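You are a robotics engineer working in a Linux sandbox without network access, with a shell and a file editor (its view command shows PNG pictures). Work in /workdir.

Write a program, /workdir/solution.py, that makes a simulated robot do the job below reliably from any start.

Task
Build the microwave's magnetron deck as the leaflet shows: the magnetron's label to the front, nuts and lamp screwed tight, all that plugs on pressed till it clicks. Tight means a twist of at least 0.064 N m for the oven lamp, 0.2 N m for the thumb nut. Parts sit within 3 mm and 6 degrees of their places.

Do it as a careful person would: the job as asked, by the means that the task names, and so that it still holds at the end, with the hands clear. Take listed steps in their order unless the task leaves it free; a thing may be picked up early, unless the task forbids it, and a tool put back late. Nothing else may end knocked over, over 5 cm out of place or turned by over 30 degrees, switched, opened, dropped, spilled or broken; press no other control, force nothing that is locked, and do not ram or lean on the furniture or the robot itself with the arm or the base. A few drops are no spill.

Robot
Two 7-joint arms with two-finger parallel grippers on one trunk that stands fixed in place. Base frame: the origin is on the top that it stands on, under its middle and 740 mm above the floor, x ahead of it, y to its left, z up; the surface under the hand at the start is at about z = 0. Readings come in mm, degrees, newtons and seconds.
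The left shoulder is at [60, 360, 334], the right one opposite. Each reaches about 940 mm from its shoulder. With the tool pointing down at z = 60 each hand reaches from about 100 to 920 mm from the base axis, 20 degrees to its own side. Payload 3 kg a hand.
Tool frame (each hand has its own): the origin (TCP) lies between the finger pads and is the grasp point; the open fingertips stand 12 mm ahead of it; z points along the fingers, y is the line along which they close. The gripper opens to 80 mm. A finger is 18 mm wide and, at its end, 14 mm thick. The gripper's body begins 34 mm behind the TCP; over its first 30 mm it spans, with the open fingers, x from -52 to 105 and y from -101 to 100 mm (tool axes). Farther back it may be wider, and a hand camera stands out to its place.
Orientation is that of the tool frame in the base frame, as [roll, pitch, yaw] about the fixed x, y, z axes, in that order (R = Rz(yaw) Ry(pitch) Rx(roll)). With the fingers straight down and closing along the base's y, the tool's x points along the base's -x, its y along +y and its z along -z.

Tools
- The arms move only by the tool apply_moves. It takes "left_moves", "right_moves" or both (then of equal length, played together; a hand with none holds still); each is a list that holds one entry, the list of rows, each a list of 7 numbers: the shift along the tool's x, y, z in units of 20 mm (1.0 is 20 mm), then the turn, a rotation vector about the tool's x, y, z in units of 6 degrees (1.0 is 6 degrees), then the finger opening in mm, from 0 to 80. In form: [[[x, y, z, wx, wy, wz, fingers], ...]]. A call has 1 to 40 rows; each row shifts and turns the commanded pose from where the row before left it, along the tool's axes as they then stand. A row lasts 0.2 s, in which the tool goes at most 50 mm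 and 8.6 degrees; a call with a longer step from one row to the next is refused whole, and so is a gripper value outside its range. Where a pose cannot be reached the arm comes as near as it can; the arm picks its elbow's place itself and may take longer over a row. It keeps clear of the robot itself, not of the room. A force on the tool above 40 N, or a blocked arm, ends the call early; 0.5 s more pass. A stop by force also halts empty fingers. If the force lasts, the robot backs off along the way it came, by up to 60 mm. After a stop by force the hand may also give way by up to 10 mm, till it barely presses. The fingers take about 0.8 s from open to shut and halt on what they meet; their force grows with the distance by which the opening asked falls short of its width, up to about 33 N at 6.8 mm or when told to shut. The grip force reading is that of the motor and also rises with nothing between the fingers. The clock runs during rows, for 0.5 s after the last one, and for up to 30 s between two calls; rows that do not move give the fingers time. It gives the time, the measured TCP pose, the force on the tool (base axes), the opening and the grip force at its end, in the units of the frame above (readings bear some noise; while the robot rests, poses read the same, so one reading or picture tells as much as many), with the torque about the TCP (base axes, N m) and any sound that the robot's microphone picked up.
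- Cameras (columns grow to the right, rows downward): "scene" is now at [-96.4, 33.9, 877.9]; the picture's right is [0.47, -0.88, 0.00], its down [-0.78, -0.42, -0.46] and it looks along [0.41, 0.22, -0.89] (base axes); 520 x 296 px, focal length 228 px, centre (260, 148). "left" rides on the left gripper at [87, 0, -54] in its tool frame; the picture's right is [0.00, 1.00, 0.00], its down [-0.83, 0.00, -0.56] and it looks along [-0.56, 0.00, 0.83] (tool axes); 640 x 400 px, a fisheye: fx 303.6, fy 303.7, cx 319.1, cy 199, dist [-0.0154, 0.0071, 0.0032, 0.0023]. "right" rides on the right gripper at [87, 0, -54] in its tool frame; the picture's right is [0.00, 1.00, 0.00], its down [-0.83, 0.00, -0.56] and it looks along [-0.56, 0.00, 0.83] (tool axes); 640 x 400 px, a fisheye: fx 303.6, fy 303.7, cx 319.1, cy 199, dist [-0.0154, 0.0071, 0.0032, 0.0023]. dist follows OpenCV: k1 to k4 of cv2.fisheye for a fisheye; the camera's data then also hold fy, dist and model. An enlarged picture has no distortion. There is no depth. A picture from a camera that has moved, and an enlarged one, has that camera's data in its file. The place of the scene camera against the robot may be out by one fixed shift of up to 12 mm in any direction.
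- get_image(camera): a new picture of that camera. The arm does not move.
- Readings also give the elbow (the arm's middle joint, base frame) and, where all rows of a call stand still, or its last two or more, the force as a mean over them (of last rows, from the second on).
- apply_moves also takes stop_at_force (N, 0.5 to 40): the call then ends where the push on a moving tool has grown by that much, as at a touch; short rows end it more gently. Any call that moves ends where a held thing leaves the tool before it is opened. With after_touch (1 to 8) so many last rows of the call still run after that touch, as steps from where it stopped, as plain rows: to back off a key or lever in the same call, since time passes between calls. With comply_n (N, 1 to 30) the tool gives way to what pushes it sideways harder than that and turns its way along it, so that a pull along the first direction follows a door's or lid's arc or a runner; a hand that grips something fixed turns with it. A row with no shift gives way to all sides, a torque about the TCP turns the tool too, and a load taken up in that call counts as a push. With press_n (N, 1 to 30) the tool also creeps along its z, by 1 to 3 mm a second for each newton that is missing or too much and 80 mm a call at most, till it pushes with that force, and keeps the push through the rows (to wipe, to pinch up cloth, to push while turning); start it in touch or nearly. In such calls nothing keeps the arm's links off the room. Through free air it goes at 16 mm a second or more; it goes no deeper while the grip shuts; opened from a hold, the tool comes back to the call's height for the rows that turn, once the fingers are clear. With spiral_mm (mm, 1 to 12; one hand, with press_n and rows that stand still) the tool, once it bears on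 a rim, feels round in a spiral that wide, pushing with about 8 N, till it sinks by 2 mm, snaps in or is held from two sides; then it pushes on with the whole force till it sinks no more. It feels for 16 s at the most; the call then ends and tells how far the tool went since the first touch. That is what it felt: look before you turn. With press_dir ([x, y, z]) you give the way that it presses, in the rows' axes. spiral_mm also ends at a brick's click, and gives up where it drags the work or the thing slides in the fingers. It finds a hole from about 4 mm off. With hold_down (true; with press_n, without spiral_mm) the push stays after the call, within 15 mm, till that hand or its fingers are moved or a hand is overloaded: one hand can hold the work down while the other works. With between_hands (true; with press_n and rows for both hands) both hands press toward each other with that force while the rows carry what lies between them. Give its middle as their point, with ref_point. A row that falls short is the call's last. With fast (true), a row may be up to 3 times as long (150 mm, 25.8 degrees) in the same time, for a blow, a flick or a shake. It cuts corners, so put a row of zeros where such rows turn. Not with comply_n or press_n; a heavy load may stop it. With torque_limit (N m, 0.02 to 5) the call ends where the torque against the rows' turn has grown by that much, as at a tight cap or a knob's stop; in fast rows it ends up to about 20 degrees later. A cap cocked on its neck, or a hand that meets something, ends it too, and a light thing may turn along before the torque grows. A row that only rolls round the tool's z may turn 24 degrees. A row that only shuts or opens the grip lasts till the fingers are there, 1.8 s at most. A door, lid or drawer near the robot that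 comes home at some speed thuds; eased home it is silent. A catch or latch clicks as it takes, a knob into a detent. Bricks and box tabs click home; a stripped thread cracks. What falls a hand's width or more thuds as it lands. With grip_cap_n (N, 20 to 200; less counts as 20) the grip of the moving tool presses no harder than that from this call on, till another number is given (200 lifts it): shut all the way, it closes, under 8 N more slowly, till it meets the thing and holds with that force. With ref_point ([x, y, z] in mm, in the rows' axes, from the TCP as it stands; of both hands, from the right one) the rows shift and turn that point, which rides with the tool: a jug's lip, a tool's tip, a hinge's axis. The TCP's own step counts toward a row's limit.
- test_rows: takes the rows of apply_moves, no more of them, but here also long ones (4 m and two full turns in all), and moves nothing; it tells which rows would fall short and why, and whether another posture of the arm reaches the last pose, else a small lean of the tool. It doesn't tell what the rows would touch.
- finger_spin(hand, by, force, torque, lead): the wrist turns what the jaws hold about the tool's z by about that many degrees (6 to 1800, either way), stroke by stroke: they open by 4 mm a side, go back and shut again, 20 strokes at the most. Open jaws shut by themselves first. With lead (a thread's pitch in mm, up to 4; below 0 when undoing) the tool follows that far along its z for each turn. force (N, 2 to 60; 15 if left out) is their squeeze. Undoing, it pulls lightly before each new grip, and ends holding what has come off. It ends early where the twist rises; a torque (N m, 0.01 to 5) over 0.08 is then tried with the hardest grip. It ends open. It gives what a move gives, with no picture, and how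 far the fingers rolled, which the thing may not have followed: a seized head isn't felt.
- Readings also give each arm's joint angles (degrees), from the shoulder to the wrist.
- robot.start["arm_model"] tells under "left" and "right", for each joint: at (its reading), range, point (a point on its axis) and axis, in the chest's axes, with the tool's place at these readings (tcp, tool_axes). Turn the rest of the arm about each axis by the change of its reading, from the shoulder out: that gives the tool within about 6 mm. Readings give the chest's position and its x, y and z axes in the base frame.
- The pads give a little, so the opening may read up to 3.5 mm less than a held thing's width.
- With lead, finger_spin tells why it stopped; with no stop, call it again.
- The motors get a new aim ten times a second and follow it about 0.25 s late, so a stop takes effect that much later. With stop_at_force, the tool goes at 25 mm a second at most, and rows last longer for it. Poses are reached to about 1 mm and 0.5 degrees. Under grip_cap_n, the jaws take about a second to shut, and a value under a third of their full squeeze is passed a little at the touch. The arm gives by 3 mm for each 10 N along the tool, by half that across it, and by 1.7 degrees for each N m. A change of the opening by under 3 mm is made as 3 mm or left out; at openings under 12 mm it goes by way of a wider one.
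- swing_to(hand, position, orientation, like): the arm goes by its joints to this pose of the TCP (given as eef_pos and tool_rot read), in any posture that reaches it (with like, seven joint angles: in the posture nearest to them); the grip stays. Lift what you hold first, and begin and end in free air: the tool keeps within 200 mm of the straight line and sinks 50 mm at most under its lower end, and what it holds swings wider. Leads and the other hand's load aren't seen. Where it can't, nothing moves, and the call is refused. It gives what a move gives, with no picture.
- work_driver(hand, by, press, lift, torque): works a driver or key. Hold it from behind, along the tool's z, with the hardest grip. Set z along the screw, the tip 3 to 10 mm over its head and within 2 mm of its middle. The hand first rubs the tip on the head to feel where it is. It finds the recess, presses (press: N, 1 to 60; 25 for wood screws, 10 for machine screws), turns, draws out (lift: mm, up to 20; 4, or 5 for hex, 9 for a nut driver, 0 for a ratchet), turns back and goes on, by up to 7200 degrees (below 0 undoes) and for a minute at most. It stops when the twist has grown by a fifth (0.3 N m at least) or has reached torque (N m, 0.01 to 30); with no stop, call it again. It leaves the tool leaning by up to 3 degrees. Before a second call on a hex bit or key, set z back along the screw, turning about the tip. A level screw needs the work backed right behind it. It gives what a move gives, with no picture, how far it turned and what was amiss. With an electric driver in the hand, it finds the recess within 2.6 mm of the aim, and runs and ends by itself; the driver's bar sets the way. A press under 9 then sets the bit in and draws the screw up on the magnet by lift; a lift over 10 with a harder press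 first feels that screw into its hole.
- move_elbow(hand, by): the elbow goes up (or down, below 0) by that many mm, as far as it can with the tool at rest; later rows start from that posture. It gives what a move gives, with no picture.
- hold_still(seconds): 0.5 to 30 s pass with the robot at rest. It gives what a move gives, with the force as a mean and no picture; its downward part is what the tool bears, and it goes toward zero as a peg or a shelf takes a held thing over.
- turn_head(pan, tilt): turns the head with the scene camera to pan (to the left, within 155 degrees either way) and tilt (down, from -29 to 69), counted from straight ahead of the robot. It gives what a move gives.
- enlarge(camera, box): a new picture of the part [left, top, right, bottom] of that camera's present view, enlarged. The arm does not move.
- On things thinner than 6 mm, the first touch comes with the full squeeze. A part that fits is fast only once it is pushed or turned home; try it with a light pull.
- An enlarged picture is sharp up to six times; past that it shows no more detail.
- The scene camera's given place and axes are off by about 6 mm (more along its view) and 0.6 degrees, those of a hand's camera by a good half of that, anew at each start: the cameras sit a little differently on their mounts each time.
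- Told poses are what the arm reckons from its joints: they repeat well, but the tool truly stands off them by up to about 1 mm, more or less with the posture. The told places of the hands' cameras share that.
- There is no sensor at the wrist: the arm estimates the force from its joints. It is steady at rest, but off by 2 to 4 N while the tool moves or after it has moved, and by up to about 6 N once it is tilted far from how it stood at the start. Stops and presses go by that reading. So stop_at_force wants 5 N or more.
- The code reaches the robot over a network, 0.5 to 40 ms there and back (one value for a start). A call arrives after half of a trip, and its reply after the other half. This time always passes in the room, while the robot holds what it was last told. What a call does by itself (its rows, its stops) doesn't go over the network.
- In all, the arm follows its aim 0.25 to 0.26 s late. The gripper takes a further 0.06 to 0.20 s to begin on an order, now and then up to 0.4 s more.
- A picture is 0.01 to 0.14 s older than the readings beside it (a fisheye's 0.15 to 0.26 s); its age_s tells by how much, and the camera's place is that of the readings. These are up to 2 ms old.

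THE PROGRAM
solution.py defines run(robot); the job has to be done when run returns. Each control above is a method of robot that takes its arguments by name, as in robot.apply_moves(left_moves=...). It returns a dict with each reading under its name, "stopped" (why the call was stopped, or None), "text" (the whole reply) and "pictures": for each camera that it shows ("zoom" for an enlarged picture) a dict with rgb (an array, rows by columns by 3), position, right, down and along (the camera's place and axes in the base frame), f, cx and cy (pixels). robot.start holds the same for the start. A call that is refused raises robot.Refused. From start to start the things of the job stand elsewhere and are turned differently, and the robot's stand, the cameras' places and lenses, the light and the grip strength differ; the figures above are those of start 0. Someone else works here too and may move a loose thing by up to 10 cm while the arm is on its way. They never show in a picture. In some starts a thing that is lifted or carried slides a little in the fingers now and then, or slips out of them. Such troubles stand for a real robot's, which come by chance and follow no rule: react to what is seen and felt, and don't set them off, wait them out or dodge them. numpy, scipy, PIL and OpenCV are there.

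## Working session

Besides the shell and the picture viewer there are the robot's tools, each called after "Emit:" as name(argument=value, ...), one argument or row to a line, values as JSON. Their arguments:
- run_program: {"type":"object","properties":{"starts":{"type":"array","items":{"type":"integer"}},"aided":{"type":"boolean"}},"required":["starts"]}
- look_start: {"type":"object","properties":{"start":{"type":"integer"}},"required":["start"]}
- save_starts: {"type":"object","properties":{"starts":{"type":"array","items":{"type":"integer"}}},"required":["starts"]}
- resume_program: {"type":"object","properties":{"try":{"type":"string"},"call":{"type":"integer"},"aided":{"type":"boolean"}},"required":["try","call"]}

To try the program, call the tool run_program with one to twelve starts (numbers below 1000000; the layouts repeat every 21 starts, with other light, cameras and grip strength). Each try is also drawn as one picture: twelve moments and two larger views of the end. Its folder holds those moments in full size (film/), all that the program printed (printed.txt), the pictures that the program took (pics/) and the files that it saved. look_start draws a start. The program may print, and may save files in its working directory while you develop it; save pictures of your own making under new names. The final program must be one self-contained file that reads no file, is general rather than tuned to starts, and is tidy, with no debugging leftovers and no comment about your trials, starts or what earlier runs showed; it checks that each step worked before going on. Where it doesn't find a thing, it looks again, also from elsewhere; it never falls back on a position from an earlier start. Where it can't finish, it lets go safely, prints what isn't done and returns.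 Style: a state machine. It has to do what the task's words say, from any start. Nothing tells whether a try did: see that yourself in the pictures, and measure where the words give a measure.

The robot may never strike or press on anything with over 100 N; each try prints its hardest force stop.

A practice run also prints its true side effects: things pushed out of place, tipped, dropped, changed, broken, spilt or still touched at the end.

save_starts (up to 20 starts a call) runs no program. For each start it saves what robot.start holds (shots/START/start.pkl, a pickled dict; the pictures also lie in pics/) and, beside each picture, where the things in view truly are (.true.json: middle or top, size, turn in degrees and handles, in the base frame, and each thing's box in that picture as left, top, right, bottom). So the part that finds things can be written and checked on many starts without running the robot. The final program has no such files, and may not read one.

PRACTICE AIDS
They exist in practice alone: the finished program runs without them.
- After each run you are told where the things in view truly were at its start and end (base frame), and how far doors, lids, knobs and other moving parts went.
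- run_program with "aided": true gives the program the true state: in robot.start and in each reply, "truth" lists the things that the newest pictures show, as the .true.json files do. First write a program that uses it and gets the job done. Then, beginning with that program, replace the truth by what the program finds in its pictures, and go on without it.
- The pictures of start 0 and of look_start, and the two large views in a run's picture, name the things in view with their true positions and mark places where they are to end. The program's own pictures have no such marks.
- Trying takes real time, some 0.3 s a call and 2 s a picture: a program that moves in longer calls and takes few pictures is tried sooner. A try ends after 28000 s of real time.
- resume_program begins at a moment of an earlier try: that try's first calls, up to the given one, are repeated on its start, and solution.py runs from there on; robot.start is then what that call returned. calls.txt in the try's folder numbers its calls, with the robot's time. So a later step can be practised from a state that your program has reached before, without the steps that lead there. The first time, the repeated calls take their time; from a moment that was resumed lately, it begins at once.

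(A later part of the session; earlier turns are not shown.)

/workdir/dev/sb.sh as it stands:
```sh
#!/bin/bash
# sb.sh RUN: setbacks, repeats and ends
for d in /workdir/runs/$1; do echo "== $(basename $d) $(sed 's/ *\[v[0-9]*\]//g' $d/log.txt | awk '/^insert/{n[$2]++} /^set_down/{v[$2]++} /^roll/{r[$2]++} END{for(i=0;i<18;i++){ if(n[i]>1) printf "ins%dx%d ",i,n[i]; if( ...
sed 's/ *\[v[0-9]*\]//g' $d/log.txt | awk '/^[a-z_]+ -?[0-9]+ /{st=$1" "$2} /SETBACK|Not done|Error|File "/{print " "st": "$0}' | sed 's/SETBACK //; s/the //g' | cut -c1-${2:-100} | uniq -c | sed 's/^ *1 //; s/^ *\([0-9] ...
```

Emit:
run_program(
  starts=[23,24,26,27,28,30,36,37,38,32],
  aided=true,
)

```text
start 23: the program ran to its end; ended at 3232 s after 1649 calls; force stops 1, the hardest at 40 N; side effects: none; picture: runs/026_start23/film.png
truly, at the start (base frame, mm): magnetron deck middle [261.0, 49.0, 30.0], turned -87.0 degrees; mesh gasket middle [474.0, 173.0, 19.0], turned -90.0 degrees; magnetron middle [281.0, 342.0, 65.0], turned -97.0 degrees; fan motor middle [181.0, -223.0, 27.0], turned 97.0 degrees; air duct middle [303.0, 458.0, 50.0], turned -110.0 degrees; capacitor middle [431.0, -325.0, 45.0], turned -67.0 degrees; rubber grommet middle [483.0, -421.0, 6.0], turned -3.0 degrees; thumb nut middle [359.0, -309.0, 16.0], turned -88.0 degrees; thumb nut middle [342.0, -384.0, 16.0], turned 169.0 degrees; thermal cutout middle [407.0, 88.0, 10.0], turned -55.0 degrees; filter box lid middle [474.0, 248.0, 20.0], turned -90.0 degrees; blower wheel middle [473.0, 508.0, 14.0], turned -106.0 degrees; cartridge fuse middle [456.0, -100.0, 21.0], turned -86.0 degrees; power relay middle [507.0, -313.0, 14.0], turned -155.0 degrees; terminal boot middle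 [399.0, 139.0, 10.0], turned -83.0 degrees; oven lamp middle [491.0, 393.0, 20.0], turned -14.0 degrees
truly, at the end (base frame, mm): magnetron deck middle [275.0, 39.0, 30.0], turned -88.0 degrees; mesh gasket middle [269.0, 150.0, 38.0], turned -30.0 degrees; magnetron middle [270.0, 148.0, 73.0], turned -88.0 degrees; fan motor middle [279.0, -26.0, 50.0], turned -88.0 degrees; air duct middle [273.0, 57.0, 62.0], turned 93.0 degrees; capacitor middle [342.0, -123.0, 57.0], turned -88.0 degrees; thermal cutout middle [271.0, 118.0, 108.0], turned -74.0 degrees; filter box lid middle [270.0, 164.0, 129.0], turned 92.0 degrees; blower wheel middle [279.0, -26.0, 77.0], turned 179.0 degrees; cartridge fuse middle [216.0, -131.0, 25.0], turned -88.0 degrees; power relay middle [277.0, -126.0, 36.0], turned 93.0 degrees; terminal boot middle [342.0, -123.0, 102.0], turned -88.0 degrees; oven lamp middle [195.0, 678.0, 13.0], turned -86.0 degrees

start 24: the program ran to its end; ended at 2630 s after 1343 calls; force stops 0; side effects: none; picture: runs/026_start24/film.png
truly, at the start (base frame, mm): magnetron deck middle [306.0, 274.0, 30.0], turned -91.0 degrees; mesh gasket middle [480.0, 365.0, 19.0], turned -89.0 degrees; magnetron middle [321.0, 594.0, 65.0], turned -100.0 degrees; fan motor middle [119.0, 80.0, 27.0], turned 6.0 degrees; air duct middle [327.0, 767.0, 50.0], turned 160.0 degrees; capacitor middle [495.0, -55.0, 53.0], turned -121.0 degrees; rubber grommet middle [269.0, -253.0, 6.0], turned -25.0 degrees; rubber grommet middle [573.0, -140.0, 6.0], turned 40.0 degrees; thumb nut middle [296.0, -109.0, 16.0], turned -91.0 degrees; thumb nut middle [295.0, -165.0, 16.0], turned -91.0 degrees; thumb nut middle [356.0, -110.0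, 16.0], turned -91.0 degrees; thumb nut middle [355.0, -166.0, 16.0], turned -91.0 degrees; thermal cutout middle [447.0, 200.0, 10.0], turned 82.0 degrees; filter box lid middle [467.0, 616.0, 17.0], turned 2.0 degrees; cartridge fuse middle [479.0, 65.0, 21.0], turned -90.0 degrees; power relay middle [429.0, -132.0, 14.0], turned -54.0 degrees
truly, at the end (base frame, mm): magnetron deck middle [334.0, 245.0, 30.0], turned -92.0 degrees; mesh gasket middle [338.0, 355.0, 38.0], turned -90.0 degrees; magnetron middle [339.0, 354.0, 73.0], turned -93.0 degrees; fan motor middle [330.0, 180.0, 50.0], turned -93.0 degrees; air duct middle [334.0, 263.0, 62.0], turned 87.0 degrees; capacitor middle [495.0, -55.0, 53.0], turned -121.0 degrees; rubber grommet middle [399.0, 176.0, 18.0], turned 101.0 degrees; thumb nut middle [264.0, 358.0, 50.0], turned 52.0 degrees; thumb nut middle [263.0, 183.0, 34.0], turned -151.0 degrees; thumb nut middle [413.0, 352.0, 50.0], turned -94.0 degrees; thumb nut middle [399.0, 177.0, 34.0], turned -92.0 degrees; thermal cutout middle [338.0, 324.0, 108.0], turned -81.0 degrees; filter box lid middle [340.0, 370.0, 129.0], turned 88.0 degrees; blower wheel middle [330.0, 180.0, 77.0], turned -150.0 degrees; cartridge fuse middle [479.0, 65.0, 21.0], turned -90.0 degrees; power relay middle [351.0, 92.0, 32.0], turned 88.0 degrees

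start 26: the program ran to its end; ended at 2550 s after 1347 calls; force stops 0; side effects: none; picture: runs/026_start26/film.png
truly, at the start (base frame, mm): magnetron deck middle [313.0, 50.0, 30.0], turned -90.0 degrees; mesh gasket middle [478.0, 170.0, 19.0], turned -90.0 degrees; magnetron middle [231.0, 391.0, 65.0], turned -118.0 degrees; fan motor middle [72.0, -180.0, 27.0], turned -49.0 degrees; air duct middle [309.0, 577.0, 50.0], turned -31.0 degrees; capacitor middle [448.0, -417.0, 45.0], turned 23.0 degrees; thumb nut middle [244.0, -322.0, 16.0], turned -85.0 degrees; thumb nut middle [249.0, -378.0, 16.0], turned -85.0 degrees; thumb nut middle [308.0, -326.0, 16.0], turned 113.0 degrees; thumb nut middle [309.0, -372.0, 16.0], turned -85.0 degrees; thermal cutout middle [432.0, 289.0, 14.0], turned -178.0 degrees; filter box lid middle [579.0, 406.0, 12.0], turned -39.0 degrees; blower wheel middle [129.0, 125.0, 14.0], turned -13.0 degrees; cartridge fuse middle [471.0, -139.0, 21.0], turned -92.0 degrees; power relay middle [467.0, -25.0, 18.0], turned 109.0 degrees; terminal boot middle [401.0, -239.0, 10.0], turned 111.0 degrees
truly, at the end (base frame, mm): magnetron deck middle [313.0, 50.0, 30.0], turned -90.0 degrees; mesh gasket middle [312.0, 160.0, 38.0], turned -45.0 degrees; magnetron middle [312.0, 160.0, 73.0], turned -90.0 degrees; fan motor middle [313.0, -15.0, 50.0], turned -90.0 degrees; air duct middle [312.0, 68.0, 62.0], turned -90.0 degrees; capacitor middle [373.0, -115.0, 57.0], turned -90.0 degrees; thumb nut middle [238.0, 160.0, 50.0], turned 39.0 degrees; thumb nut middle [245.0, -15.0, 34.0], turned -3.0 degrees; thermal cutout middle [312.0, 130.0, 108.0], turned -91.0 degrees; filter box lid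 middle [312.0, 176.0, 129.0], turned -90.0 degrees; blower wheel middle [313.0, -15.0, 77.0], turned -26.0 degrees; cartridge fuse middle [247.0, -117.0, 25.0], turned -90.0 degrees; power relay middle [308.0, -115.0, 36.0], turned 90.0 degrees; terminal boot middle [373.0, -115.0, 102.0], turned 91.0 degrees; oven lamp middle [263.0, 240.0, 43.0], turned 105.0 degrees

start 27: the program ran to its end; ended at 2619 s after 1412 calls; force stops 0; side effects: none; picture: runs/026_start27/film.png
truly, at the start (base frame, mm): magnetron deck middle [297.0, 155.0, 30.0], turned -87.0 degrees; mesh gasket middle [478.0, 270.0, 19.0], turned -90.0 degrees; magnetron middle [323.0, 498.0, 65.0], turned -75.0 degrees; fan motor middle [206.0, -127.0, 27.0], turned -97.0 degrees; air duct middle [208.0, 662.0, 50.0], turned -105.0 degrees; capacitor middle [581.0, -138.0, 16.0], turned -65.0 degrees; rubber grommet middle [334.0, -121.0, 6.0], turned -164.0 degrees; thumb nut middle [277.0, -230.0, 16.0], turned -81.0 degrees; thumb nut middle [286.0, -286.0, 16.0], turned -81.0 degrees; thumb nut middle [337.0, -221.0, 16.0], turned -81.0 degrees; thumb nut middle [364.0, -289.0, 16.0], turned 141.0 degrees; thermal cutout middle [463.0, 112.0, 10.0], turned -55.0 degrees; filter box lid middle [478.0, 345.0, 20.0], turned -90.0 degrees; blower wheel middle [129.0, 526.0, 14.0], turned -142.0 degrees; cartridge fuse middle [470.0, -35.0, 21.0], turned -87.0 degrees; power relay middle [433.0, -232.0, 19.0], turned -26.0 degrees
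truly, at the end (base frame, mm): magnetron deck middle [322.0, 124.0, 30.0], turned -89.0 degrees; mesh gasket middle [318.0, 233.0, 38.0], turned -60.0 degrees; magnetron middle [318.0, 234.0, 73.0], turned -88.0 degrees; fan motor middle [324.0, 59.0, 50.0], turned -89.0 degrees; air duct middle [321.0, 142.0, 62.0], turned 91.0 degrees; capacitor middle [386.0, -40.0, 57.0], turned -88.0 degrees; rubber grommet middle [256.0, 57.0, 18.0], turned -150.0 degrees; thumb nut middle [255.0, 57.0, 34.0], turned -65.0 degrees; thumb nut middle [244.0, 232.0, 50.0], turned 0.0 degrees; thermal cutout middle [319.0, 204.0, 108.0], turned -75.0 degrees; filter box lid middle [317.0, 250.0, 129.0], turned -89.0 degrees; blower wheel middle [324.0, 59.0, 77.0], turned 111.0 degrees; cartridge fuse middle [260.0, -42.0, 25.0], turned -89.0 degrees; power relay middle [321.0, -41.0, 36.0], turned -87.0 degrees; terminal boot middle [386.0, -40.0, 102.0], turned 91.0 degrees; oven lamp middle [267.0, 312.0, 43.0], turned 69.0 degrees

start 28: the program ran to its end; ended at 2879 s after 1533 calls; force stops 1, the hardest at 40 N; side effects: none; picture: runs/026_start28/film.png
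truly, at the start (base frame, mm): magnetron deck middle [253.0, 54.0, 30.0], turned -97.0 degrees; mesh gasket middle [447.0, 191.0, 19.0], turned -92.0 degrees; magnetron middle [288.0, 368.0, 65.0], turned -82.0 degrees; fan motor middle [308.0, -230.0, 27.0], turned -90.0 degrees; air duct middle [416.0, 573.0, 50.0], turned -124.0 degrees; capacitor middle [444.0, -268.0, 53.0], turned -157.0 degrees; rubber grommet middle [153.0, -271.0, 6.0], turned -84.0 degrees; thumb nut middle [254.0, -344.0, 16.0], turned -99.0 degrees; thumb nut middle [226.0, -407.0, 16.0], turned 100.0 degrees; thumb nut middle [313.0, -354.0, 16.0], turned -99.0 degrees; thumb nut middle [304.0, -409.0, 16.0], turned -99.0 degrees; thermal cutout middle [441.0, 289.0, 18.0], turned -176.0 degrees; filter box lid middle [520.0, 345.0, 16.0], turned -125.0 degrees; blower wheel middle [216.0, 482.0, 14.0], turned -30.0 degrees; cartridge fuse middle [457.0, -117.0, 21.0], turned -83.0 degrees; power relay middle [422.0, 61.0, 14.0], turned 175.0 degrees
truly, at the end (base frame, mm): magnetron deck middle [274.0, 34.0, 30.0], turned -97.0 degrees; mesh gasket middle [287.0, 143.0, 38.0], turned -73.0 degrees; magnetron middle [288.0, 143.0, 73.0], turned -97.0 degrees; fan motor middle [267.0, -31.0, 50.0], turned -97.0 degrees; air duct middle [276.0, 51.0, 62.0], turned 83.0 degrees; capacitor middle [313.0, -138.0, 57.0], turned -99.0 degrees; thumb nut middle [213.0, 152.0, 50.0], turned 53.0 degrees; thumb nut middle [199.0, -22.0, 34.0], turned 11.0 degrees; thumb nut middle [362.0, 134.0, 50.0], turned -37.0 degrees; thumb nut middle [333.0, -39.0, 34.0], turned -88.0 degrees; thermal cutout middle [284.0, 114.0, 108.0], turned -117.0 degrees; filter box lid middle [290.0, 159.0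, 129.0], turned -97.0 degrees; blower wheel middle [267.0, -31.0, 77.0], turned -136.0 degrees; cartridge fuse middle [188.0, -123.0, 25.0], turned -97.0 degrees; power relay middle [249.0, -129.0, 36.0], turned 83.0 degrees; terminal boot middle [313.0, -138.0, 102.0], turned -99.0 degrees

start 30: the program ran to its end; ended at 387 s after 227 calls; force stops 0; side effects: none; picture: runs/026_start30/film.png
truly, at the start (base frame, mm): magnetron deck middle [307.0, 278.0, 30.0], turned -92.0 degrees; mesh gasket middle [478.0, 370.0, 19.0], turned -90.0 degrees; magnetron middle [308.0, 555.0, 65.0], turned -90.0 degrees; fan motor middle [154.0, -174.0, 27.0], turned 169.0 degrees; air duct middle [137.0, 626.0, 50.0], turned 138.0 degrees; capacitor middle [285.0, -290.0, 45.0], turned -61.0 degrees; rubber grommet middle [429.0, -216.0, 6.0], turned 61.0 degrees; rubber grommet middle [415.0, -24.0, 6.0], turned 117.0 degrees; thumb nut middle [306.0, -109.0, 16.0], turned -87.0 degrees; thumb nut middle [309.0, -165.0, 16.0], turned -87.0 degrees; thumb nut middle [379.0, -118.0, 16.0], turned 81.0 degrees; thumb nut middle [369.0, -162.0, 16.0], turned -87.0 degrees; thermal cutout middle [508.0, 680.0, 10.0], turned -75.0 degrees; filter box lid middle [478.0, 445.0, 20.0], turned -90.0 degrees; blower wheel middle [406.0, 662.0, 14.0], turned -97.0 degrees; cartridge fuse middle [479.0, 65.0, 21.0], turned -90.0 degrees
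truly, at the end (base frame, mm): magnetron deck middle [332.0, 248.0, 30.0], turned -93.0 degrees; mesh gasket middle [338.0, 358.0, 38.0], turned -105.0 degrees; magnetron middle [308.0, 555.0, 65.0], turned -90.0 degrees; fan motor middle [154.0, -174.0, 27.0], turned 169.0 degrees; air duct middle [137.0, 626.0, 50.0], turned 138.0 degrees; capacitor middle [285.0, -290.0, 45.0], turned -61.0 degrees; rubber grommet middle [396.0, 178.0, 18.0], turned 86.0 degrees; rubber grommet middle [261.0, 187.0, 18.0], turned 165.0 degrees; thumb nut middle [306.0, -109.0, 16.0], turned -87.0 degrees; thumb nut middle [309.0, -165.0, 16.0], turned -87.0 degrees; thumb nut middle [379.0, -118.0, 16.0], turned 81.0 degrees; thumb nut middle [369.0, -162.0, 16.0], turned -87.0 degrees; thermal cutout middle [508.0, 680.0, 10.0], turned -75.0 degrees; filter box lid middle [478.0, 445.0, 20.0], turned -90.0 degrees; blower wheel middle [406.0, 662.0, 14.0], turned -97.0 degrees; cartridge fuse middle [479.0, 65.0, 21.0], turned -90.0 degrees

start 36: the program ran to its end; ended at 2656 s after 1355 calls; force stops 0; side effects: none; picture: runs/026_start36/film.png
truly, at the start (base frame, mm): magnetron deck middle [298.0, 147.0, 30.0], turned -91.0 degrees; mesh gasket middle [476.0, 255.0, 19.0], turned -87.0 degrees; magnetron middle [271.0, 454.0, 65.0], turned -92.0 degrees; fan motor middle [255.0, -153.0, 27.0], turned -92.0 degrees; air duct middle [308.0, 607.0, 50.0], turned -46.0 degrees; capacitor middle [630.0, -211.0, 45.0], turned 29.0 degrees; rubber grommet middle [544.0, -213.0, 6.0], turned 168.0 degrees; rubber grommet middle [93.0, 90.0, 6.0], turned 136.0 degrees; thumb nut middle [294.0, -235.0, 16.0], turned -91.0 degrees; thumb nut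 middle [300.0, -308.0, 16.0], turned -124.0 degrees; thumb nut middle [354.0, -236.0, 16.0], turned -91.0 degrees; thumb nut middle [353.0, -292.0, 16.0], turned -91.0 degrees; thermal cutout middle [581.0, 459.0, 10.0], turned -155.0 degrees; filter box lid middle [463.0, 151.0, 12.0], turned -148.0 degrees; blower wheel middle [110.0, 555.0, 14.0], turned 167.0 degrees; cartridge fuse middle [466.0, -49.0, 21.0], turned -89.0 degrees
truly, at the end (base frame, mm): magnetron deck middle [318.0, 111.0, 30.0], turned -93.0 degrees; mesh gasket middle [324.0, 221.0, 38.0], turned -60.0 degrees; magnetron middle [324.0, 220.0, 73.0], turned -94.0 degrees; fan motor middle [314.0, 46.0, 50.0], turned -93.0 degrees; air duct middle [319.0, 129.0, 62.0], turned -93.0 degrees; capacitor middle [368.0, -58.0, 57.0], turned -93.0 degrees; rubber grommet middle [381.0, 43.0, 18.0], turned 171.0 degrees; rubber grommet middle [246.0, 50.0, 18.0], turned 14.0 degrees; thumb nut middle [249.0, 225.0, 50.0], turned 43.0 degrees; thumb nut middle [246.0, 50.0, 34.0], turned -88.0 degrees; thermal cutout middle [322.0, 190.0, 108.0], turned -75.0 degrees; filter box lid middle [325.0, 236.0, 129.0], turned 86.0 degrees; blower wheel middle [314.0, 46.0, 77.0], turned 48.0 degrees; cartridge fuse middle [242.0, -50.0, 26.0], turned -93.0 degrees; power relay middle [303.0, -53.0, 36.0], turned 87.0 degrees; terminal boot middle [368.0, -58.0, 102.0], turned 87.0 degrees

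start 37: the program ran to its end; ended at 3406 s after 1659 calls; force stops 1, the hardest at 40 N; side effects: none; picture: runs/026_start37/film.png
truly, at the start (base frame, mm): magnetron deck middle [309.0, 233.0, 30.0], turned -91.0 degrees; mesh gasket middle [478.0, 370.0, 19.0], turned -90.0 degrees; magnetron middle [231.0, 547.0, 59.0], turned -94.0 degrees; fan motor middle [308.0, -30.0, 27.0], turned -90.0 degrees; air duct middle [358.0, 742.0, 50.0], turned -98.0 degrees; capacitor middle [290.0, -258.0, 45.0], turned -62.0 degrees; thumb nut middle [283.0, -162.0, 16.0], turned -86.0 degrees; thumb nut middle [322.0, -107.0, 16.0], turned -61.0 degrees; thumb nut middle [343.0, -157.0, 16.0], turned -86.0 degrees; thermal cutout middle [497.0, 275.0, 10.0], turned -124.0 degrees; filter box lid middle [489.0, 699.0, 12.0], turned 173.0 degrees; blower wheel middle [242.0, 731.0, 14.0], turned -116.0 degrees; cartridge fuse middle [472.0, 85.0, 21.0], turned -88.0 degrees; power relay middle [420.0, -185.0, 14.0], turned -27.0 degrees; terminal boot middle [579.0, -165.0, 10.0], turned 132.0 degrees; oven lamp middle [478.0, 570.0, 35.0], turned -90.0 degrees
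truly, at the end (base frame, mm): magnetron deck middle [338.0, 215.0, 30.0], turned -91.0 degrees; mesh gasket middle [340.0, 325.0, 38.0], turned -120.0 degrees; magnetron middle [342.0, 325.0, 73.0], turned -91.0 degrees; fan motor middle [338.0, 150.0, 50.0], turned -91.0 degrees; air duct middle [339.0, 233.0, 62.0], turned 89.0 degrees; capacitor middle [395.0, 48.0, 57.0], turned -91.0 degrees; thumb nut middle [416.0, 323.0, 50.0], turned -64.0 degrees; thermal cutout middle [341.0, 295.0, 108.0], turned -56.0 degrees; filter box lid middle [342.0, 341.0, 129.0], turned -92.0 degrees; blower wheel middle [338.0, 150.0, 77.0], turned 124.0 degrees; cartridge fuse middle [269.0, 53.0, 25.0], turned -91.0 degrees; power relay middle [330.0, 50.0, 36.0], turned 89.0 degrees; terminal boot middle [395.0, 48.0, 102.0], turned 90.0 degrees; oven lamp middle [292.0, 406.0, 43.0], turned -45.0 degrees; wednesday label roll middle [18.0, -1022.0, 34.0], turned 90.0 degrees; friday label roll middle [18.0, -1078.0, 34.0], turned 90.0 degrees

start 38: the program ran to its end; ended at 2480 s after 1284 calls; force stops 1, the hardest at 40 N; side effects: none; picture: runs/026_start38/film.png
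truly, at the start (base frame, mm): magnetron deck middle [313.0, 266.0, 30.0], turned -90.0 degrees; mesh gasket middle [478.0, 370.0, 19.0], turned -90.0 degrees; magnetron middle [330.0, 554.0, 65.0], turned -81.0 degrees; fan motor middle [271.0, -29.0, 27.0], turned -91.0 degrees; air duct middle [431.0, 753.0, 50.0], turned 173.0 degrees; capacitor middle [512.0, 1.0, 53.0], turned 25.0 degrees; rubber grommet middle [419.0, -168.0, 6.0], turned 126.0 degrees; thumb nut middle [286.0, -92.0, 16.0], turned 65.0 degrees; thumb nut middle [295.0, -183.0, 16.0], turned 30.0 degrees; thumb nut middle [341.0, -99.0, 16.0], turned -80.0 degrees; thumb nut middle [351.0, -155.0, 16.0], turned -80.0 degrees; thermal cutout middle [588.0, 494.0, 10.0], turned -21.0 degrees; filter box lid middle [472.0, 272.0, 12.0], turned -28.0 degrees; cartridge fuse middle [479.0, 65.0, 21.0], turned -90.0 degrees; power relay middle [142.0, 164.0, 14.0], turned -15.0 degrees; terminal boot middle [420.0, -60.0, 10.0], turned -171.0 degrees
truly, at the end (base frame, mm): magnetron deck middle [328.0, 230.0, 30.0], turned -93.0 degrees; mesh gasket middle [334.0, 339.0, 38.0], turned -75.0 degrees; magnetron middle [334.0, 340.0, 73.0], turned -92.0 degrees; fan motor middle [324.0, 165.0, 50.0], turned -93.0 degrees; air duct middle [328.0, 248.0, 62.0], turned 87.0 degrees; capacitor middle [576.0, -30.0, 16.0], turned 79.0 degrees; rubber grommet middle [393.0, 161.0, 18.0], turned 125.0 degrees; thumb nut middle [408.0, 336.0, 50.0], turned -35.0 degrees; thermal cutout middle [333.0, 310.0, 108.0], turned -161.0 degrees; filter box lid middle [335.0, 356.0, 129.0], turned -92.0 degrees; blower wheel middle [324.0, 165.0, 77.0], turned 29.0 degrees; cartridge fuse middle [253.0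, 69.0, 25.0], turned -93.0 degrees; power relay middle [315.0, 65.0, 36.0], turned 87.0 degrees; terminal boot middle [420.0, -60.0, 10.0], turned -171.0 degrees; oven lamp middle [492.0, 534.0, 20.0], turned 136.0 degrees; wednesday label roll middle [18.0, -1022.0, 34.0], turned 90.0 degrees

start 32: the program ran to its end; ended at 613 s after 330 calls; force stops 0; side effects: none; picture: runs/026_start32/film.png
truly, at the start (base frame, mm): magnetron deck middle [269.0, 69.0, 30.0], turned -95.0 degrees; mesh gasket middle [478.0, 170.0, 19.0], turned -90.0 degrees; magnetron middle [319.0, 363.0, 65.0], turned -84.0 degrees; fan motor middle [308.0, -224.0, 27.0], turned -103.0 degrees; air duct middle [411.0, 541.0, 50.0], turned 95.0 degrees; capacitor middle [458.0, -410.0, 16.0], turned 169.0 degrees; thumb nut middle [325.0, -330.0, 16.0], turned -101.0 degrees; thumb nut middle [313.0, -399.0, 16.0], turned -157.0 degrees; thumb nut middle [384.0, -342.0, 16.0], turned -101.0 degrees; thumb nut middle [373.0, -396.0, 16.0], turned -101.0 degrees; thermal cutout middle [646.0, 333.0, 10.0], turned -48.0 degrees; filter box lid middle [478.0, 245.0, 20.0], turned -90.0 degrees; cartridge fuse middle [472.0, -154.0, 21.0], turned -91.0 degrees; power relay middle [558.0, -283.0, 14.0], turned -85.0 degrees; terminal boot middle [483.0, 11.0, 10.0], turned 119.0 degrees; oven lamp middle [478.0, 370.0, 35.0], turned -90.0 degrees
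truly, at the end (base frame, mm): magnetron deck middle [302.0, 43.0, 30.0], turned -95.0 degrees; mesh gasket middle [478.0, 170.0, 19.0], turned -90.0 degrees; magnetron middle [319.0, 363.0, 65.0], turned -84.0 degrees; fan motor middle [308.0, -224.0, 27.0], turned -103.0 degrees; air duct middle [411.0, 541.0, 50.0], turned 95.0 degrees; capacitor middle [458.0, -410.0, 16.0], turned 169.0 degrees; rubber grommet middle [155.0, -272.0, 6.0], turned 120.0 degrees; thermal cutout middle [646.0, 333.0, 10.0], turned -48.0 degrees; filter box lid middle [478.0, 245.0, 20.0], turned -90.0 degrees; cartridge fuse middle [472.0, -154.0, 21.0], turned -91.0 degrees; power relay middle [558.0, -283.0, 14.0], turned -85.0 degrees; terminal boot middle [483.0, 11.0, 10.0], turned 119.0 degrees; oven lamp middle [478.0, 370.0, 35.0], turned -90.0 degrees
```

```bash
cd /workdir/dev; ./sb.sh '026*' 110
```

```text
== 026_start23 ins9x2 ins10x2 via10x1 ins13x2 via13x1 via17x11 end t=3231.50 real 4969 cpu 699
 report 17: Not done: lamp
== 026_start24 ins5x2 ins10x2 via10x1 ins13x2 end t=2630.20 real 3947 cpu 410
 carry 2: part slipped out of fingers
 study 2: gasket is not where it was
 pick 4: motor is not where it was
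 check 13: relay does not sit right
 pick 13: relay is not where it was
 3x  pick 13: fingers missed relay
 2x  pick 13: relay is not where it was
 pick 13: fingers missed relay
 3x  pick 13: relay is not where it was
 report 13: Not done: relay, fuse, capacitor, boot, lamp
== 026_start26 ins9x2 via13x1 end t=2550.50 real 4074 cpu 275
== 026_start27 ins9x2 ins13x2 via13x1 via15x1 end t=2618.50 real 4194 cpu 284
 check 13: relay does not sit right
== 026_start28 ins13x3 via13x1 ins16x2 end t=2878.90 real 4458 cpu 349
 2x  plan 1: there is no way to bring grommet to its seat
 pick 1: left hand would fall short: row 1, 2 (row 1: arm would meet robot's body; short by 6.0 mm and 0.0 deg
 pick 1: right hand would fall short: row 4 (row 4: arm would meet robot's body; short by 30.0 mm and 0.0 degr
 plan 1: there is no way to bring grommet to its seat
 carry 2: part slipped out of fingers
 pick 7: arm did not get there: None
 carry 11: part slipped out of fingers
 check 13: relay does not sit right
== 026_start30 end t=386.70 real 672 cpu 83
 insert 2: left hand would fall short: row 1 (row 1: joint 1, 4 at its end (1 is at shoulder); short by 4.0 mm
 1x0  replan 2: there is no way to put gasket down
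 report 2: Not done: gasket, magnetron, motor, nut, nut, nut, nut, lid, cutout, duct, wheel, relay, fuse, capa
== 026_start32 end t=613.20 real 931 cpu 139
 pick 0: grommet is not where it was
 study 0: grommet is not where it was
 2x  plan 1: there is no way to bring grommet to its seat
 pick 1: left hand would fall short: row 1, 2 (row 1: arm would meet robot's body; short by 5.0 mm and 0.0 deg
 pick 1: right hand would fall short: row 4, 5 (row 4: arm would meet robot's body; short by 12.0 mm and 0.0 d
 plan 1: there is no way to bring grommet to its seat
 pick 1: left hand would fall short: row 1, 2 (row 1: arm would meet robot's body; short by 5.0 mm and 0.0 deg
 pick 1: right hand would fall short: row 4, 5 (row 4: arm would meet robot's body; short by 11.0 mm and 0.0 d
 plan 1: there is no way to bring grommet to its seat
 pick 1: left hand would fall short: row 1, 2 (row 1: arm would meet robot's body; short by 6.0 mm and 0.0 deg
 pick 1: right hand would fall short: row 4, 5 (row 4: arm would meet robot's body; short by 9.0 mm and 0.0 de
 plan 1: there is no way to bring grommet to its seat
 report 1: Not done: grommet, gasket, magnetron, motor, nut, nut, nut, nut, lid, cutout, duct, wheel, relay, f
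== 026_start36 end t=2656.20 real 4114 cpu 271
 pick 10: hand met something
== 026_start37 ins1x2 ins10x2 via10x1 ins13x3 ins16x2 roll17x2 end t=3405.80 real 5452 cpu 640
 pick 1: grommet is not where it was
 study 1: grommet is not where it was
 7x  pick 10: hand met something
 check 13: relay does not sit right
== 026_start38 via10x1 end t=2479.80 real 3870 cpu 341
 pick 1: grommet is not where it was
 study 1: grommet is not where it was
 pick 10: hand met something
 study 15: capacitor is not where it was
 1x0  plan 15: there is no way to bring capacitor to its seat
 report 15: Not done: capacitor, boot, lamp
```

```bash
cd /workdir/runs; L(){ sed 's/ *\[v[0-9]*\]//g; s/ real [0-9]* cpu [0-9]*//' 026_start$1/log.txt; }; echo == 23; L 23 | awk '/^study 17/{f=1} f' | grep -v '^  part\|^pick\|^plan\|next to' | head -24 | cut -c1-150;  echo == 24; L 24 | awk '/^insert 13/{f=1} f' | head -48 | cut -c1-150
```

```text
== 23
study 17 lamp t=2422.40
  study 0.67 [3.4 1.6] [492. 391.  20.] [-1.   -0.01 -0.05]
  TRUE [491. 391.  20.] yaw -87.0 tilt 93 mine [ 0.8  0.5 -0.5] 
  plan 7.0 left lean -58 width 25 direct False open 39 39 way 2 2
  gripped 23.2 of 25.0 [0.8 0.3]
set_down 17 lamp t=2490.10
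  in hand 0.64 (0.64, next 0.46) [-0.4 -0.1 -0.6] [ 0.2 -0.1  0.3]study 17 lamp t=2505.50
  study 0.72 [ 4.9 16.2] [555. 537.  13.] [-1.    0.05 -0.05]
  TRUE [556. 537.  13.] yaw -83.0 tilt 93 mine [-1.5  0.5  0.4] 
  plan 5.9 left lean -68 width 25 direct False open 39 39 way 2 2
  gripped 23.8 of 25.0 [0.8 0.5]
set_down 17 lamp t=2568.20
  in hand 0.61 (0.61, next 0.44) [-0.8  0.2 -0.4] [-0.   0.4 -0.4]study 17 lamp t=2583.30
  study 0.69 [ 5.3 16.1] [252. 666.  13.] [-1.   -0.02 -0.05]
  TRUE [253. 666.  13.] yaw -37.0 tilt 93 mine [-1.1 -0.3  0.2] 
  plan 5.5 left lean -51 width 25 direct False open 39 39 way 2 2
  gripped 23.7 of 25.0 [0.9 0.4]
set_down 17 lamp t=2642.60
  in hand 0.63 (0.63, next 0.45) [-0.5 -0.1  0. ] [ 0.5  0.3 -0.5]study 17 lamp t=2657.00
  study 0.71 [ 4.9 16.4] [475. 561.  14.] [-1.   -0.04 -0.05]
  TRUE [476. 561.  13.] yaw -14.0 tilt 93 mine [-0.8  0.3  0.5] 
  plan 5.2 left lean -51 width 25 direct False open 39 39 way 2 2
  gripped 23.7 of 25.0 [0.8 0.4]
set_down 17 lamp t=2716.20
== 24
insert 13 relay t=2216.40
  in hand 0.45 (0.45, next 0.38) [-0.6 -0.2 -0.1] [ 0.  -0.1 -0.2]  base 0.65 0.64 w75 [ 1.5 -0.2  0.4] [-0.02  0.02  0.06]
  off [-0.5 -0.3 11.2] [-0.1 -0.1 -0.3]  down to 7.4 [3.3 0.9 1.5]
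insert 13 relay t=2221.80
  in hand 0.45 (0.45, next 0.35) [-0.6  0.2 -0.2] [-0.1  1.1  0.3]  base 0.66 0.66 w99 [ 1.6 -0.2  0.4] [-0.02  0.04  0.07]
  off [ 0.5 -0.3 11.2] [ 0.  -0.1  0. ]  down to 7.4 [ 4.7 -0.8  1.3]
  spiral to 6.3 [-2.6 -1.2  6.2] [ 1.9 -2.2  9. ]
press 13 relay t=2243.40
  pressed to 6.1 [-0.3  1.7 19.3] False
  pressed to -2.5 [ 0.3  1.4 21.6] False
check 13 relay t=2251.00
  check 0.57 share 1.00  base 0.52 0.55 w189 [ 1.1 -0.2  0.8] [0.01 0.01 0.  ]
  verdict [-0.2 -1.7 -7.9] [-0.2 -0.   0.1] False
  TRUE [351.  79.  32.] yaw 88.0 tilt 24 mine [-29.9   1.3  -2.9] yaw -92
  at [329.7  57.2 124.9] [2.8 0.8 0. ]
SETBACK the relay does not sit right
recover 13 relay t=2255.50
study 13 relay t=2255.50
  study 0.26 [ 25.8 120.2] [347.  80.  26.] [-1.    0.03 -0.02]
  TRUE [351.  79.  32.] yaw 88.0 tilt 24 mine [-4.3  1.1 -5.7] yaw -61
plan 13 relay t=2271.30
  plan 26.1 right lean 135 width 28 direct False open 42 42 way 2 2
pick 13 relay t=2271.30
  part 0.11 share 1.00  TRUE [351.  79.  32.] yaw 88.0 tilt 24 mine [-4.3  1.1 -5.7] yaw 119
  at [352.4  81.5 118.2] [ 0.3  1.1 -1.1]
SETBACK the relay is not where it was
recover 13 relay t=2293.40
study 13 relay t=2293.40
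  study 0.26 [ 11.7 106.9] [351.  83.  37.] [ 0.35 -0.94 -0.02]
  TRUE [351.  79.  32.] yaw 88.0 tilt 24 mine [-0.   3.6  4.9] yaw 177
plan 13 relay t=2307.70
  plan 32.0 left lean -58 width 40 direct False open 54 54 way 2 2
pick 13 relay t=2307.70
  part 0.30 share 1.00 [1.6 0.8 1.5] [2.4 1.4]
  part 0.36 share 1.00 [ 0.3 -0.1 -0. ] [0.3 0.1]
  gripped 29.5 of 40.0 [0.4 0.3]
  TRUE [351.  79.  32.] yaw 88.0 tilt 24 mine [1.9 4.3 6.4] yaw -2
  at [359.2  82.6  43.3] [-2.1  0.4 -0.3]
SETBACK the fingers missed the relay
recover 13 relay t=2334.50
study 13 relay t=2338.00
  study 0.39 [2.6 2.3] [353.  86.  38.] [-0.39  0.92 -0.  ]
  TRUE [351.  83.  32.] yaw 88.0 tilt 24 mine [1.7 2.9 6.3] yaw -2
plan 13 relay t=2348.80
  plan 31.8 left lean 80 width 40 direct False open 54 54 way 2 2
pick 13 relay t=2348.80
  part 0.29 share 0.81 [ 0.3 -0.2 -0.6] [0.7 0.3]
  part 0.52 share 0.77 [-6.2  0.4 -0.3] [6.2 1.2]
```

```bash
cd /workdir/runs; L(){ sed 's/ *\[v[0-9]*\]//g; s/ real [0-9]* cpu [0-9]*//' 026_start$1/log.txt; }; echo == 30; L 30 | awk '/^plan 2/{f=1} f' | head -18 | cut -c1-250;  echo == 38; L 38 | awk '/^study 15/{f=1} f' | head -14 | cut -c1-150; echo == held; for s in 23 24 26 27 28 36 37 38; do L $s | awk '/^  sway/{w=$6$7; l=$5} / held/{printf "%s:%s ", w, $1} END{print ""}'; done
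```

```text
== 30
plan 2 gasket t=318.80
  plan 10.9 left lean 0 width 41.5 direct True open 56 56 way 2 3
pick 2 gasket t=318.80
  part 0.70 share 1.00 [-0.  -0.2 -0.9] [0.9 0.3]
  part 0.74 share 0.91 [-0.1  0.  -0.2] [0.2 0. ]
  gripped 39.6 of 41.5 [1.  0.6]
carry 2 gasket t=343.60
  REFUSED swing_to swing_to was refused: it found no way there; nothing moved [-120.   30.  104.  168.  -59.   35.   25.] from [-88.  20.  80. 153. -46.  39.  28.] [367. 357. 120.] [435. 381. 106.]
  in hand 0.61 (0.61, next 0.18) [-0.8  0.2 -0.8] [ 2.7 -0.3 -0.1]  base 0.54 0.51 w217 [ 0.6 -0.1  1. ] [0.13 0.1  0.08]
insert 2 gasket t=360.30
  in hand 0.55 (0.55, next 0.39) [ 0.5 -0.   0. ] [ 0.1  0.  -0. ]  base 0.52 0.50 w236 [ 0.6 -0.1  0.9] [0.14 0.11 0.09]
  TRUE [337. 358.  47.] yaw -105.0 tilt 1 mine [ 0.8  0.5 -0.1] 
  at [337.1 358.4  56.9] [-0.4  0.9  0.3]
SETBACK left hand would fall short: row 1 (row 1: joint 1, 4 at its end (1 is at the shoulder); short by 4.0 mm and 1.0 degrees; another posture of the arm reaches the last pose)
recover 2 gasket t=361.30
replan 2 gasket t=362.70
  at [337.1 358.4  56.9] [-0.3  0.9  0.3]
SETBACK there is no way to put the gasket down
== 38
study 15 capacitor t=2285.10
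  TRUE [576. -30.  16.] yaw 79.0 tilt 90 mine [-64.5  30.5  36.6] yaw 25
  at [487.2  57.7 214.4] [ 0.3 -0.1 -1.4]
SETBACK the capacitor is not where it was
recover 15 capacitor t=2299.70
search 15 capacitor t=2299.70
study 15 capacitor t=2309.30
  study 0.52 [1.7 0.8] [577. -31.  17.] [ 0.    1.   -0.01]
    next to nut tray 0.05 0.11 [-0.3  0.5  0.1]
    next to magnetron stand 0.62 0.33 [ 2.1 -0.  -0.1]
  TRUE [576. -30.  16.] yaw 79.0 tilt 90 mine [ 1.4 -0.7  0.8] yaw 79
plan 15 capacitor t=2325.80
  at [525.3   7.  177.8] [ 2.1 -0.7 -1.7]
SETBACK there is no way to bring the capacitor to its seat
== held
(4.0,6.0):123234 (4.0,6.0):1234 (4.0,6.0):123234 (4.0,6.0):1234 
(4.0,6.0):1234 (4.0,6.0):1234 (4.0,6.0):01234 (4.0,6.0):1234 
(4.0,6.0):1234 (4.0,6.0):1234 (4.0,6.0):1234 (4.0,6.0):1234 (4.0,6.0):1234 
(4.0,6.0):1234 (4.0,6.0):1234 (4.0,6.0):1234 (4.0,6.0):1234 (4.0,6.0):1234 
(4.0,6.0):1234 (4.0,6.0):1234 (4.0,6.0):1234 (4.0,6.0):01234 (4.0,6.0):1234 
(4.0,6.0):01234 (4.0,6.0):1232123234 (4.0,6.0):1234 (4.0,6.0):1234 (4.0,6.0):1234 
(4.0,6.0):1234 (4.0,6.0):1234 (4.0,6.0):1234 (4.0,6.0):1234 (4.0,6.0):0121234 (4.0,6.0):1234 
(4.0,6.0):1234 (4.0,6.0):1234 (4.0,6.0):1234 (4.0,6.0):0123234 
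```

```bash
cd /workdir/runs; for d in 024* 025* 026*; do sed 's/ *\[v[0-9]*\]//g; s/ real [0-9]* cpu [0-9]*//' $d/log.txt | awk -v d=$d '/^[a-z_]+ -?[0-9]+ /{on=($3=="relay"); st=$1} on&&/^  plan.*direct True/{printf "\n%s %s %s w%s:", d,$3,$5,$7} on&&st=="insert"&&/in hand/{printf " (%s)",$3} on&&/down to/{sub(/.*down to /,""); printf " down %s",$1} on&&/spiral to/{sub(/\] \[.*/,"]"); printf " sp %s %s %s %s",$3,$4,$5,$6} on&&/pressed/{printf " pr %s %s",$3,$NF} on&&st=="check"&&/TRUE/{printf " tilt %s",$(NF-6)" "$(NF-5)}' ; done | cut -c1-200
```

```text
024_start0 left 58 w30: (0.74) down 8.3 (0.74) down 7.5 sp 0.1 [ 1.3 0.1 tilt 1 mine
024_start8 right 58 w30: (0.39) down 8.3 (0.52) down 7.3 sp 3.4 [-2.4 1.1 3.3] pr -0.2 True tilt 1 mine
025_start11 left 58 w30: (0.69) down 7.0 pr 0.2 True tilt mine [
025_start14 left 58 w30: (0.85) down 5.7 pr -0.3 True tilt 1 mine
025_start19 right -45 w30:
025_start4 right -39 w30: (0.58) down 8.5 (0.62) down 6.0 pr 0.0 True tilt 0 mine
026_start23 right 58 w30: (0.71) down 7.6 (0.69) down 7.5 sp 2.8 [ 0.1 -0.2 pr -0.6 True tilt [ 0.6
026_start24 left 58 w30: (0.45) down 7.4 (0.45) down 7.4 sp 6.3 [-2.6 -1.2 6.2] pr 6.1 False pr -2.5 False tilt 24 mine
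026_start26 right 58 w30: (0.83) down 5.8 pr -0.3 True tilt 1 mine
026_start27 left 58 w30: (0.71) down 1.4 pr 1.3 False pr 0.3 False tilt mine [
026_start27 right -45 w28: (0.47) down 6.5 pr -1.6 True
026_start28 left 58 w30: (0.78) down 8.5 (0.76) down 8.4 sp 4.6 [-3.9 0.5 4.3] pr 2.2 False pr 2.2 False tilt 7 mine
026_start28 left 7 w28: (0.63) down 6.3 pr 0.1 True tilt mine [-0.6
026_start36 left 58 w30: (0.71) down 6.9 pr 0.6 True
026_start37 right 58 w30: (0.78) down 7.2 (0.78) down 7.6 sp 2.2 [-1.1 -1.1 1.8] pr 1.0 False pr 0.7 False tilt 5 mine
026_start37 right 0 w28: (0.63) down 6.8 pr 0.3 True tilt 1 mine
026_start38 right 58 w30: (0.70) down 6.5 pr 0.4 True tilt 0 mine
```

```bash
cd /workdir/runs; L(){ sed 's/ *\[v[0-9]*\]//g; s/ real [0-9]* cpu [0-9]*//' 026_start$1/log.txt; }; for s in 32 28; do echo == $s; L $s | awk '/^study 1 /{f=1} /^study 2/{f=0} f' | grep 'TRUE\|  plan\|  at' | uniq | head -9 | cut -c1-110; done;  for s in 37 36 38; do echo == $s; L $s | awk '/^study 10 /{f=1} /^study 11/{f=0} f' | grep 'TRUE\|  plan\|  at\|next' | head -$((s==37?16:6)) | cut -c1-130; done
```

```text
== 32
  TRUE [ 155. -272.    6.] yaw 120.0 tilt 0 mine [-0.  -0.5  0.6] 
  at [ 244.1 -288.4  105.7] [ 0.3 -1.2 -0.8]
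  TRUE [ 155. -272.    6.] yaw 120.0 tilt 0 mine [-0.3 -1.1  0. ] 
  at [ 156.2 -200.2  121.4] [-0.4  1.3  0.7]
  TRUE [ 155. -272.    6.] yaw 120.0 tilt 0 mine [-0.6  0.   0.9] 
  plan 9.7 left lean -24 width 19 direct True open 33 33 way 2 2
  TRUE [ 155. -272.    6.] yaw 120.0 tilt 0 mine [-0.  -0.8  0.2] 
  at [ 158.5 -268.5  112.3] [-1.4 -0.3 -0.8]
  TRUE [ 155. -272.    6.] yaw 120.0 tilt 0 mine [-0.  -0.9  0. ] 
== 28
  TRUE [ 153. -271.    6.] yaw -84.0 tilt 0 mine [-0.7  1.   0.4] 
  at [ 242.5 -285.1  107.3] [-0.6  1.4 -0.1]
  TRUE [ 153. -271.    6.] yaw -84.0 tilt 0 mine [-0.7  0.9  0.7] 
  at [ 211.2 -267.   128.7] [ 1.   1.2 -1.5]
  TRUE [ 153. -271.    6.] yaw -84.0 tilt 0 mine [-0.5  1.   0.9] 
  plan 9.7 left lean -24 width 19 direct True open 33 33 way 2 2
  TRUE [ 153. -271.    6.] yaw -84.0 tilt 0 mine [-0.7  1.2  0.9] 
  at [ 155.8 -266.5  112.7] [-2.3  1.3 -1.3]
  TRUE [ 153. -271.    6.] yaw -84.0 tilt 0 mine [-0.7  1.1  0.7] 
== 37
  TRUE [497. 275.  10.] yaw -124.0 tilt 90 mine [ 1.5 -1.2 -0.4] 
  plan 27.8 right lean 90 width 19 direct False open 28 33 way 4 2
  TRUE [497. 275.  10.] yaw -124.0 tilt 90 mine [ 0.1 -2.5 -1.4] 
  at [496.5 274.4  48.4] [-4.2 -0.2  1.8]
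  TRUE [497. 275.  10.] yaw -124.0 tilt 90 mine [ 0.1 -0.6 -0.5] 
  plan 23.1 right lean -90 width 19 direct False open 28 33 way 3 2
  TRUE [497. 275.  10.] yaw -124.0 tilt 90 mine [ 0.  -0.2 -0.7] 
  at [496.4 277.8  50.1] [-2.9  1.2  3. ]
  TRUE [497. 275.  10.] yaw -124.0 tilt 90 mine [ 0.  -0.4 -0.5] 
  plan 28.6 left lean 90 width 19 direct False open 28 33 way 10 3
  TRUE [497. 275.  10.] yaw -124.0 tilt 90 mine [ 1.  -1.6 -1.5] 
  at [497.4 302.4  52.3] [-0.5  1.3  0.9]
  TRUE [497. 275.  10.] yaw -124.0 tilt 90 mine [ 1.3 -1.3 -0.4] 
  plan 28.1 left lean -90 width 19 direct False open 28 33 way 7 2
  TRUE [497. 275.  10.] yaw -124.0 tilt 90 mine [ 1.1 -1.1 -0.7] 
  at [497.9 303.2  52.9] [-0.7 -0.4  0.8]
== 36
  TRUE [581. 459.  10.] yaw -155.0 tilt 90 mine [-1.6  1.1  0.1] 
  plan 9.5 left lean 68 width 19 direct True open 33 33 way 3 2
  TRUE [581. 459.  10.] yaw -155.0 tilt 90 mine [-1.6  1.1  0.1] 
  at [586.2 464.4  32.6] [ 1.1 -0.5  1.1]
  TRUE [581. 459.  10.] yaw -155.0 tilt 90 mine [-1.3  0.2 -0.3] 
  plan 12.4 left lean -68 width 19 direct True open 33 33 way 2 2
== 38
  TRUE [588. 494.  10.] yaw -21.0 tilt 90 mine [-0.2 -0.3 -0.5] 
  plan 35.2 left lean 0 width 25 direct False open 39 39 way 2 2
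  in hand 0.83 (0.83, next 0.62) [0.6 0.  0. ] [-0.1  1.4  0.2]study 10 cutout t=1896.40
  TRUE [ 289. -119.   18.] yaw 136.0 tilt 90 mine [-0.8  0.7 -1.7] 
  plan 7.2 right lean -45 width 19 direct True open 33 33 way 2 2
  TRUE [ 289. -119.   18.] yaw 136.0 tilt 90 mine [ 0.8 -1.  -1.2] 
```

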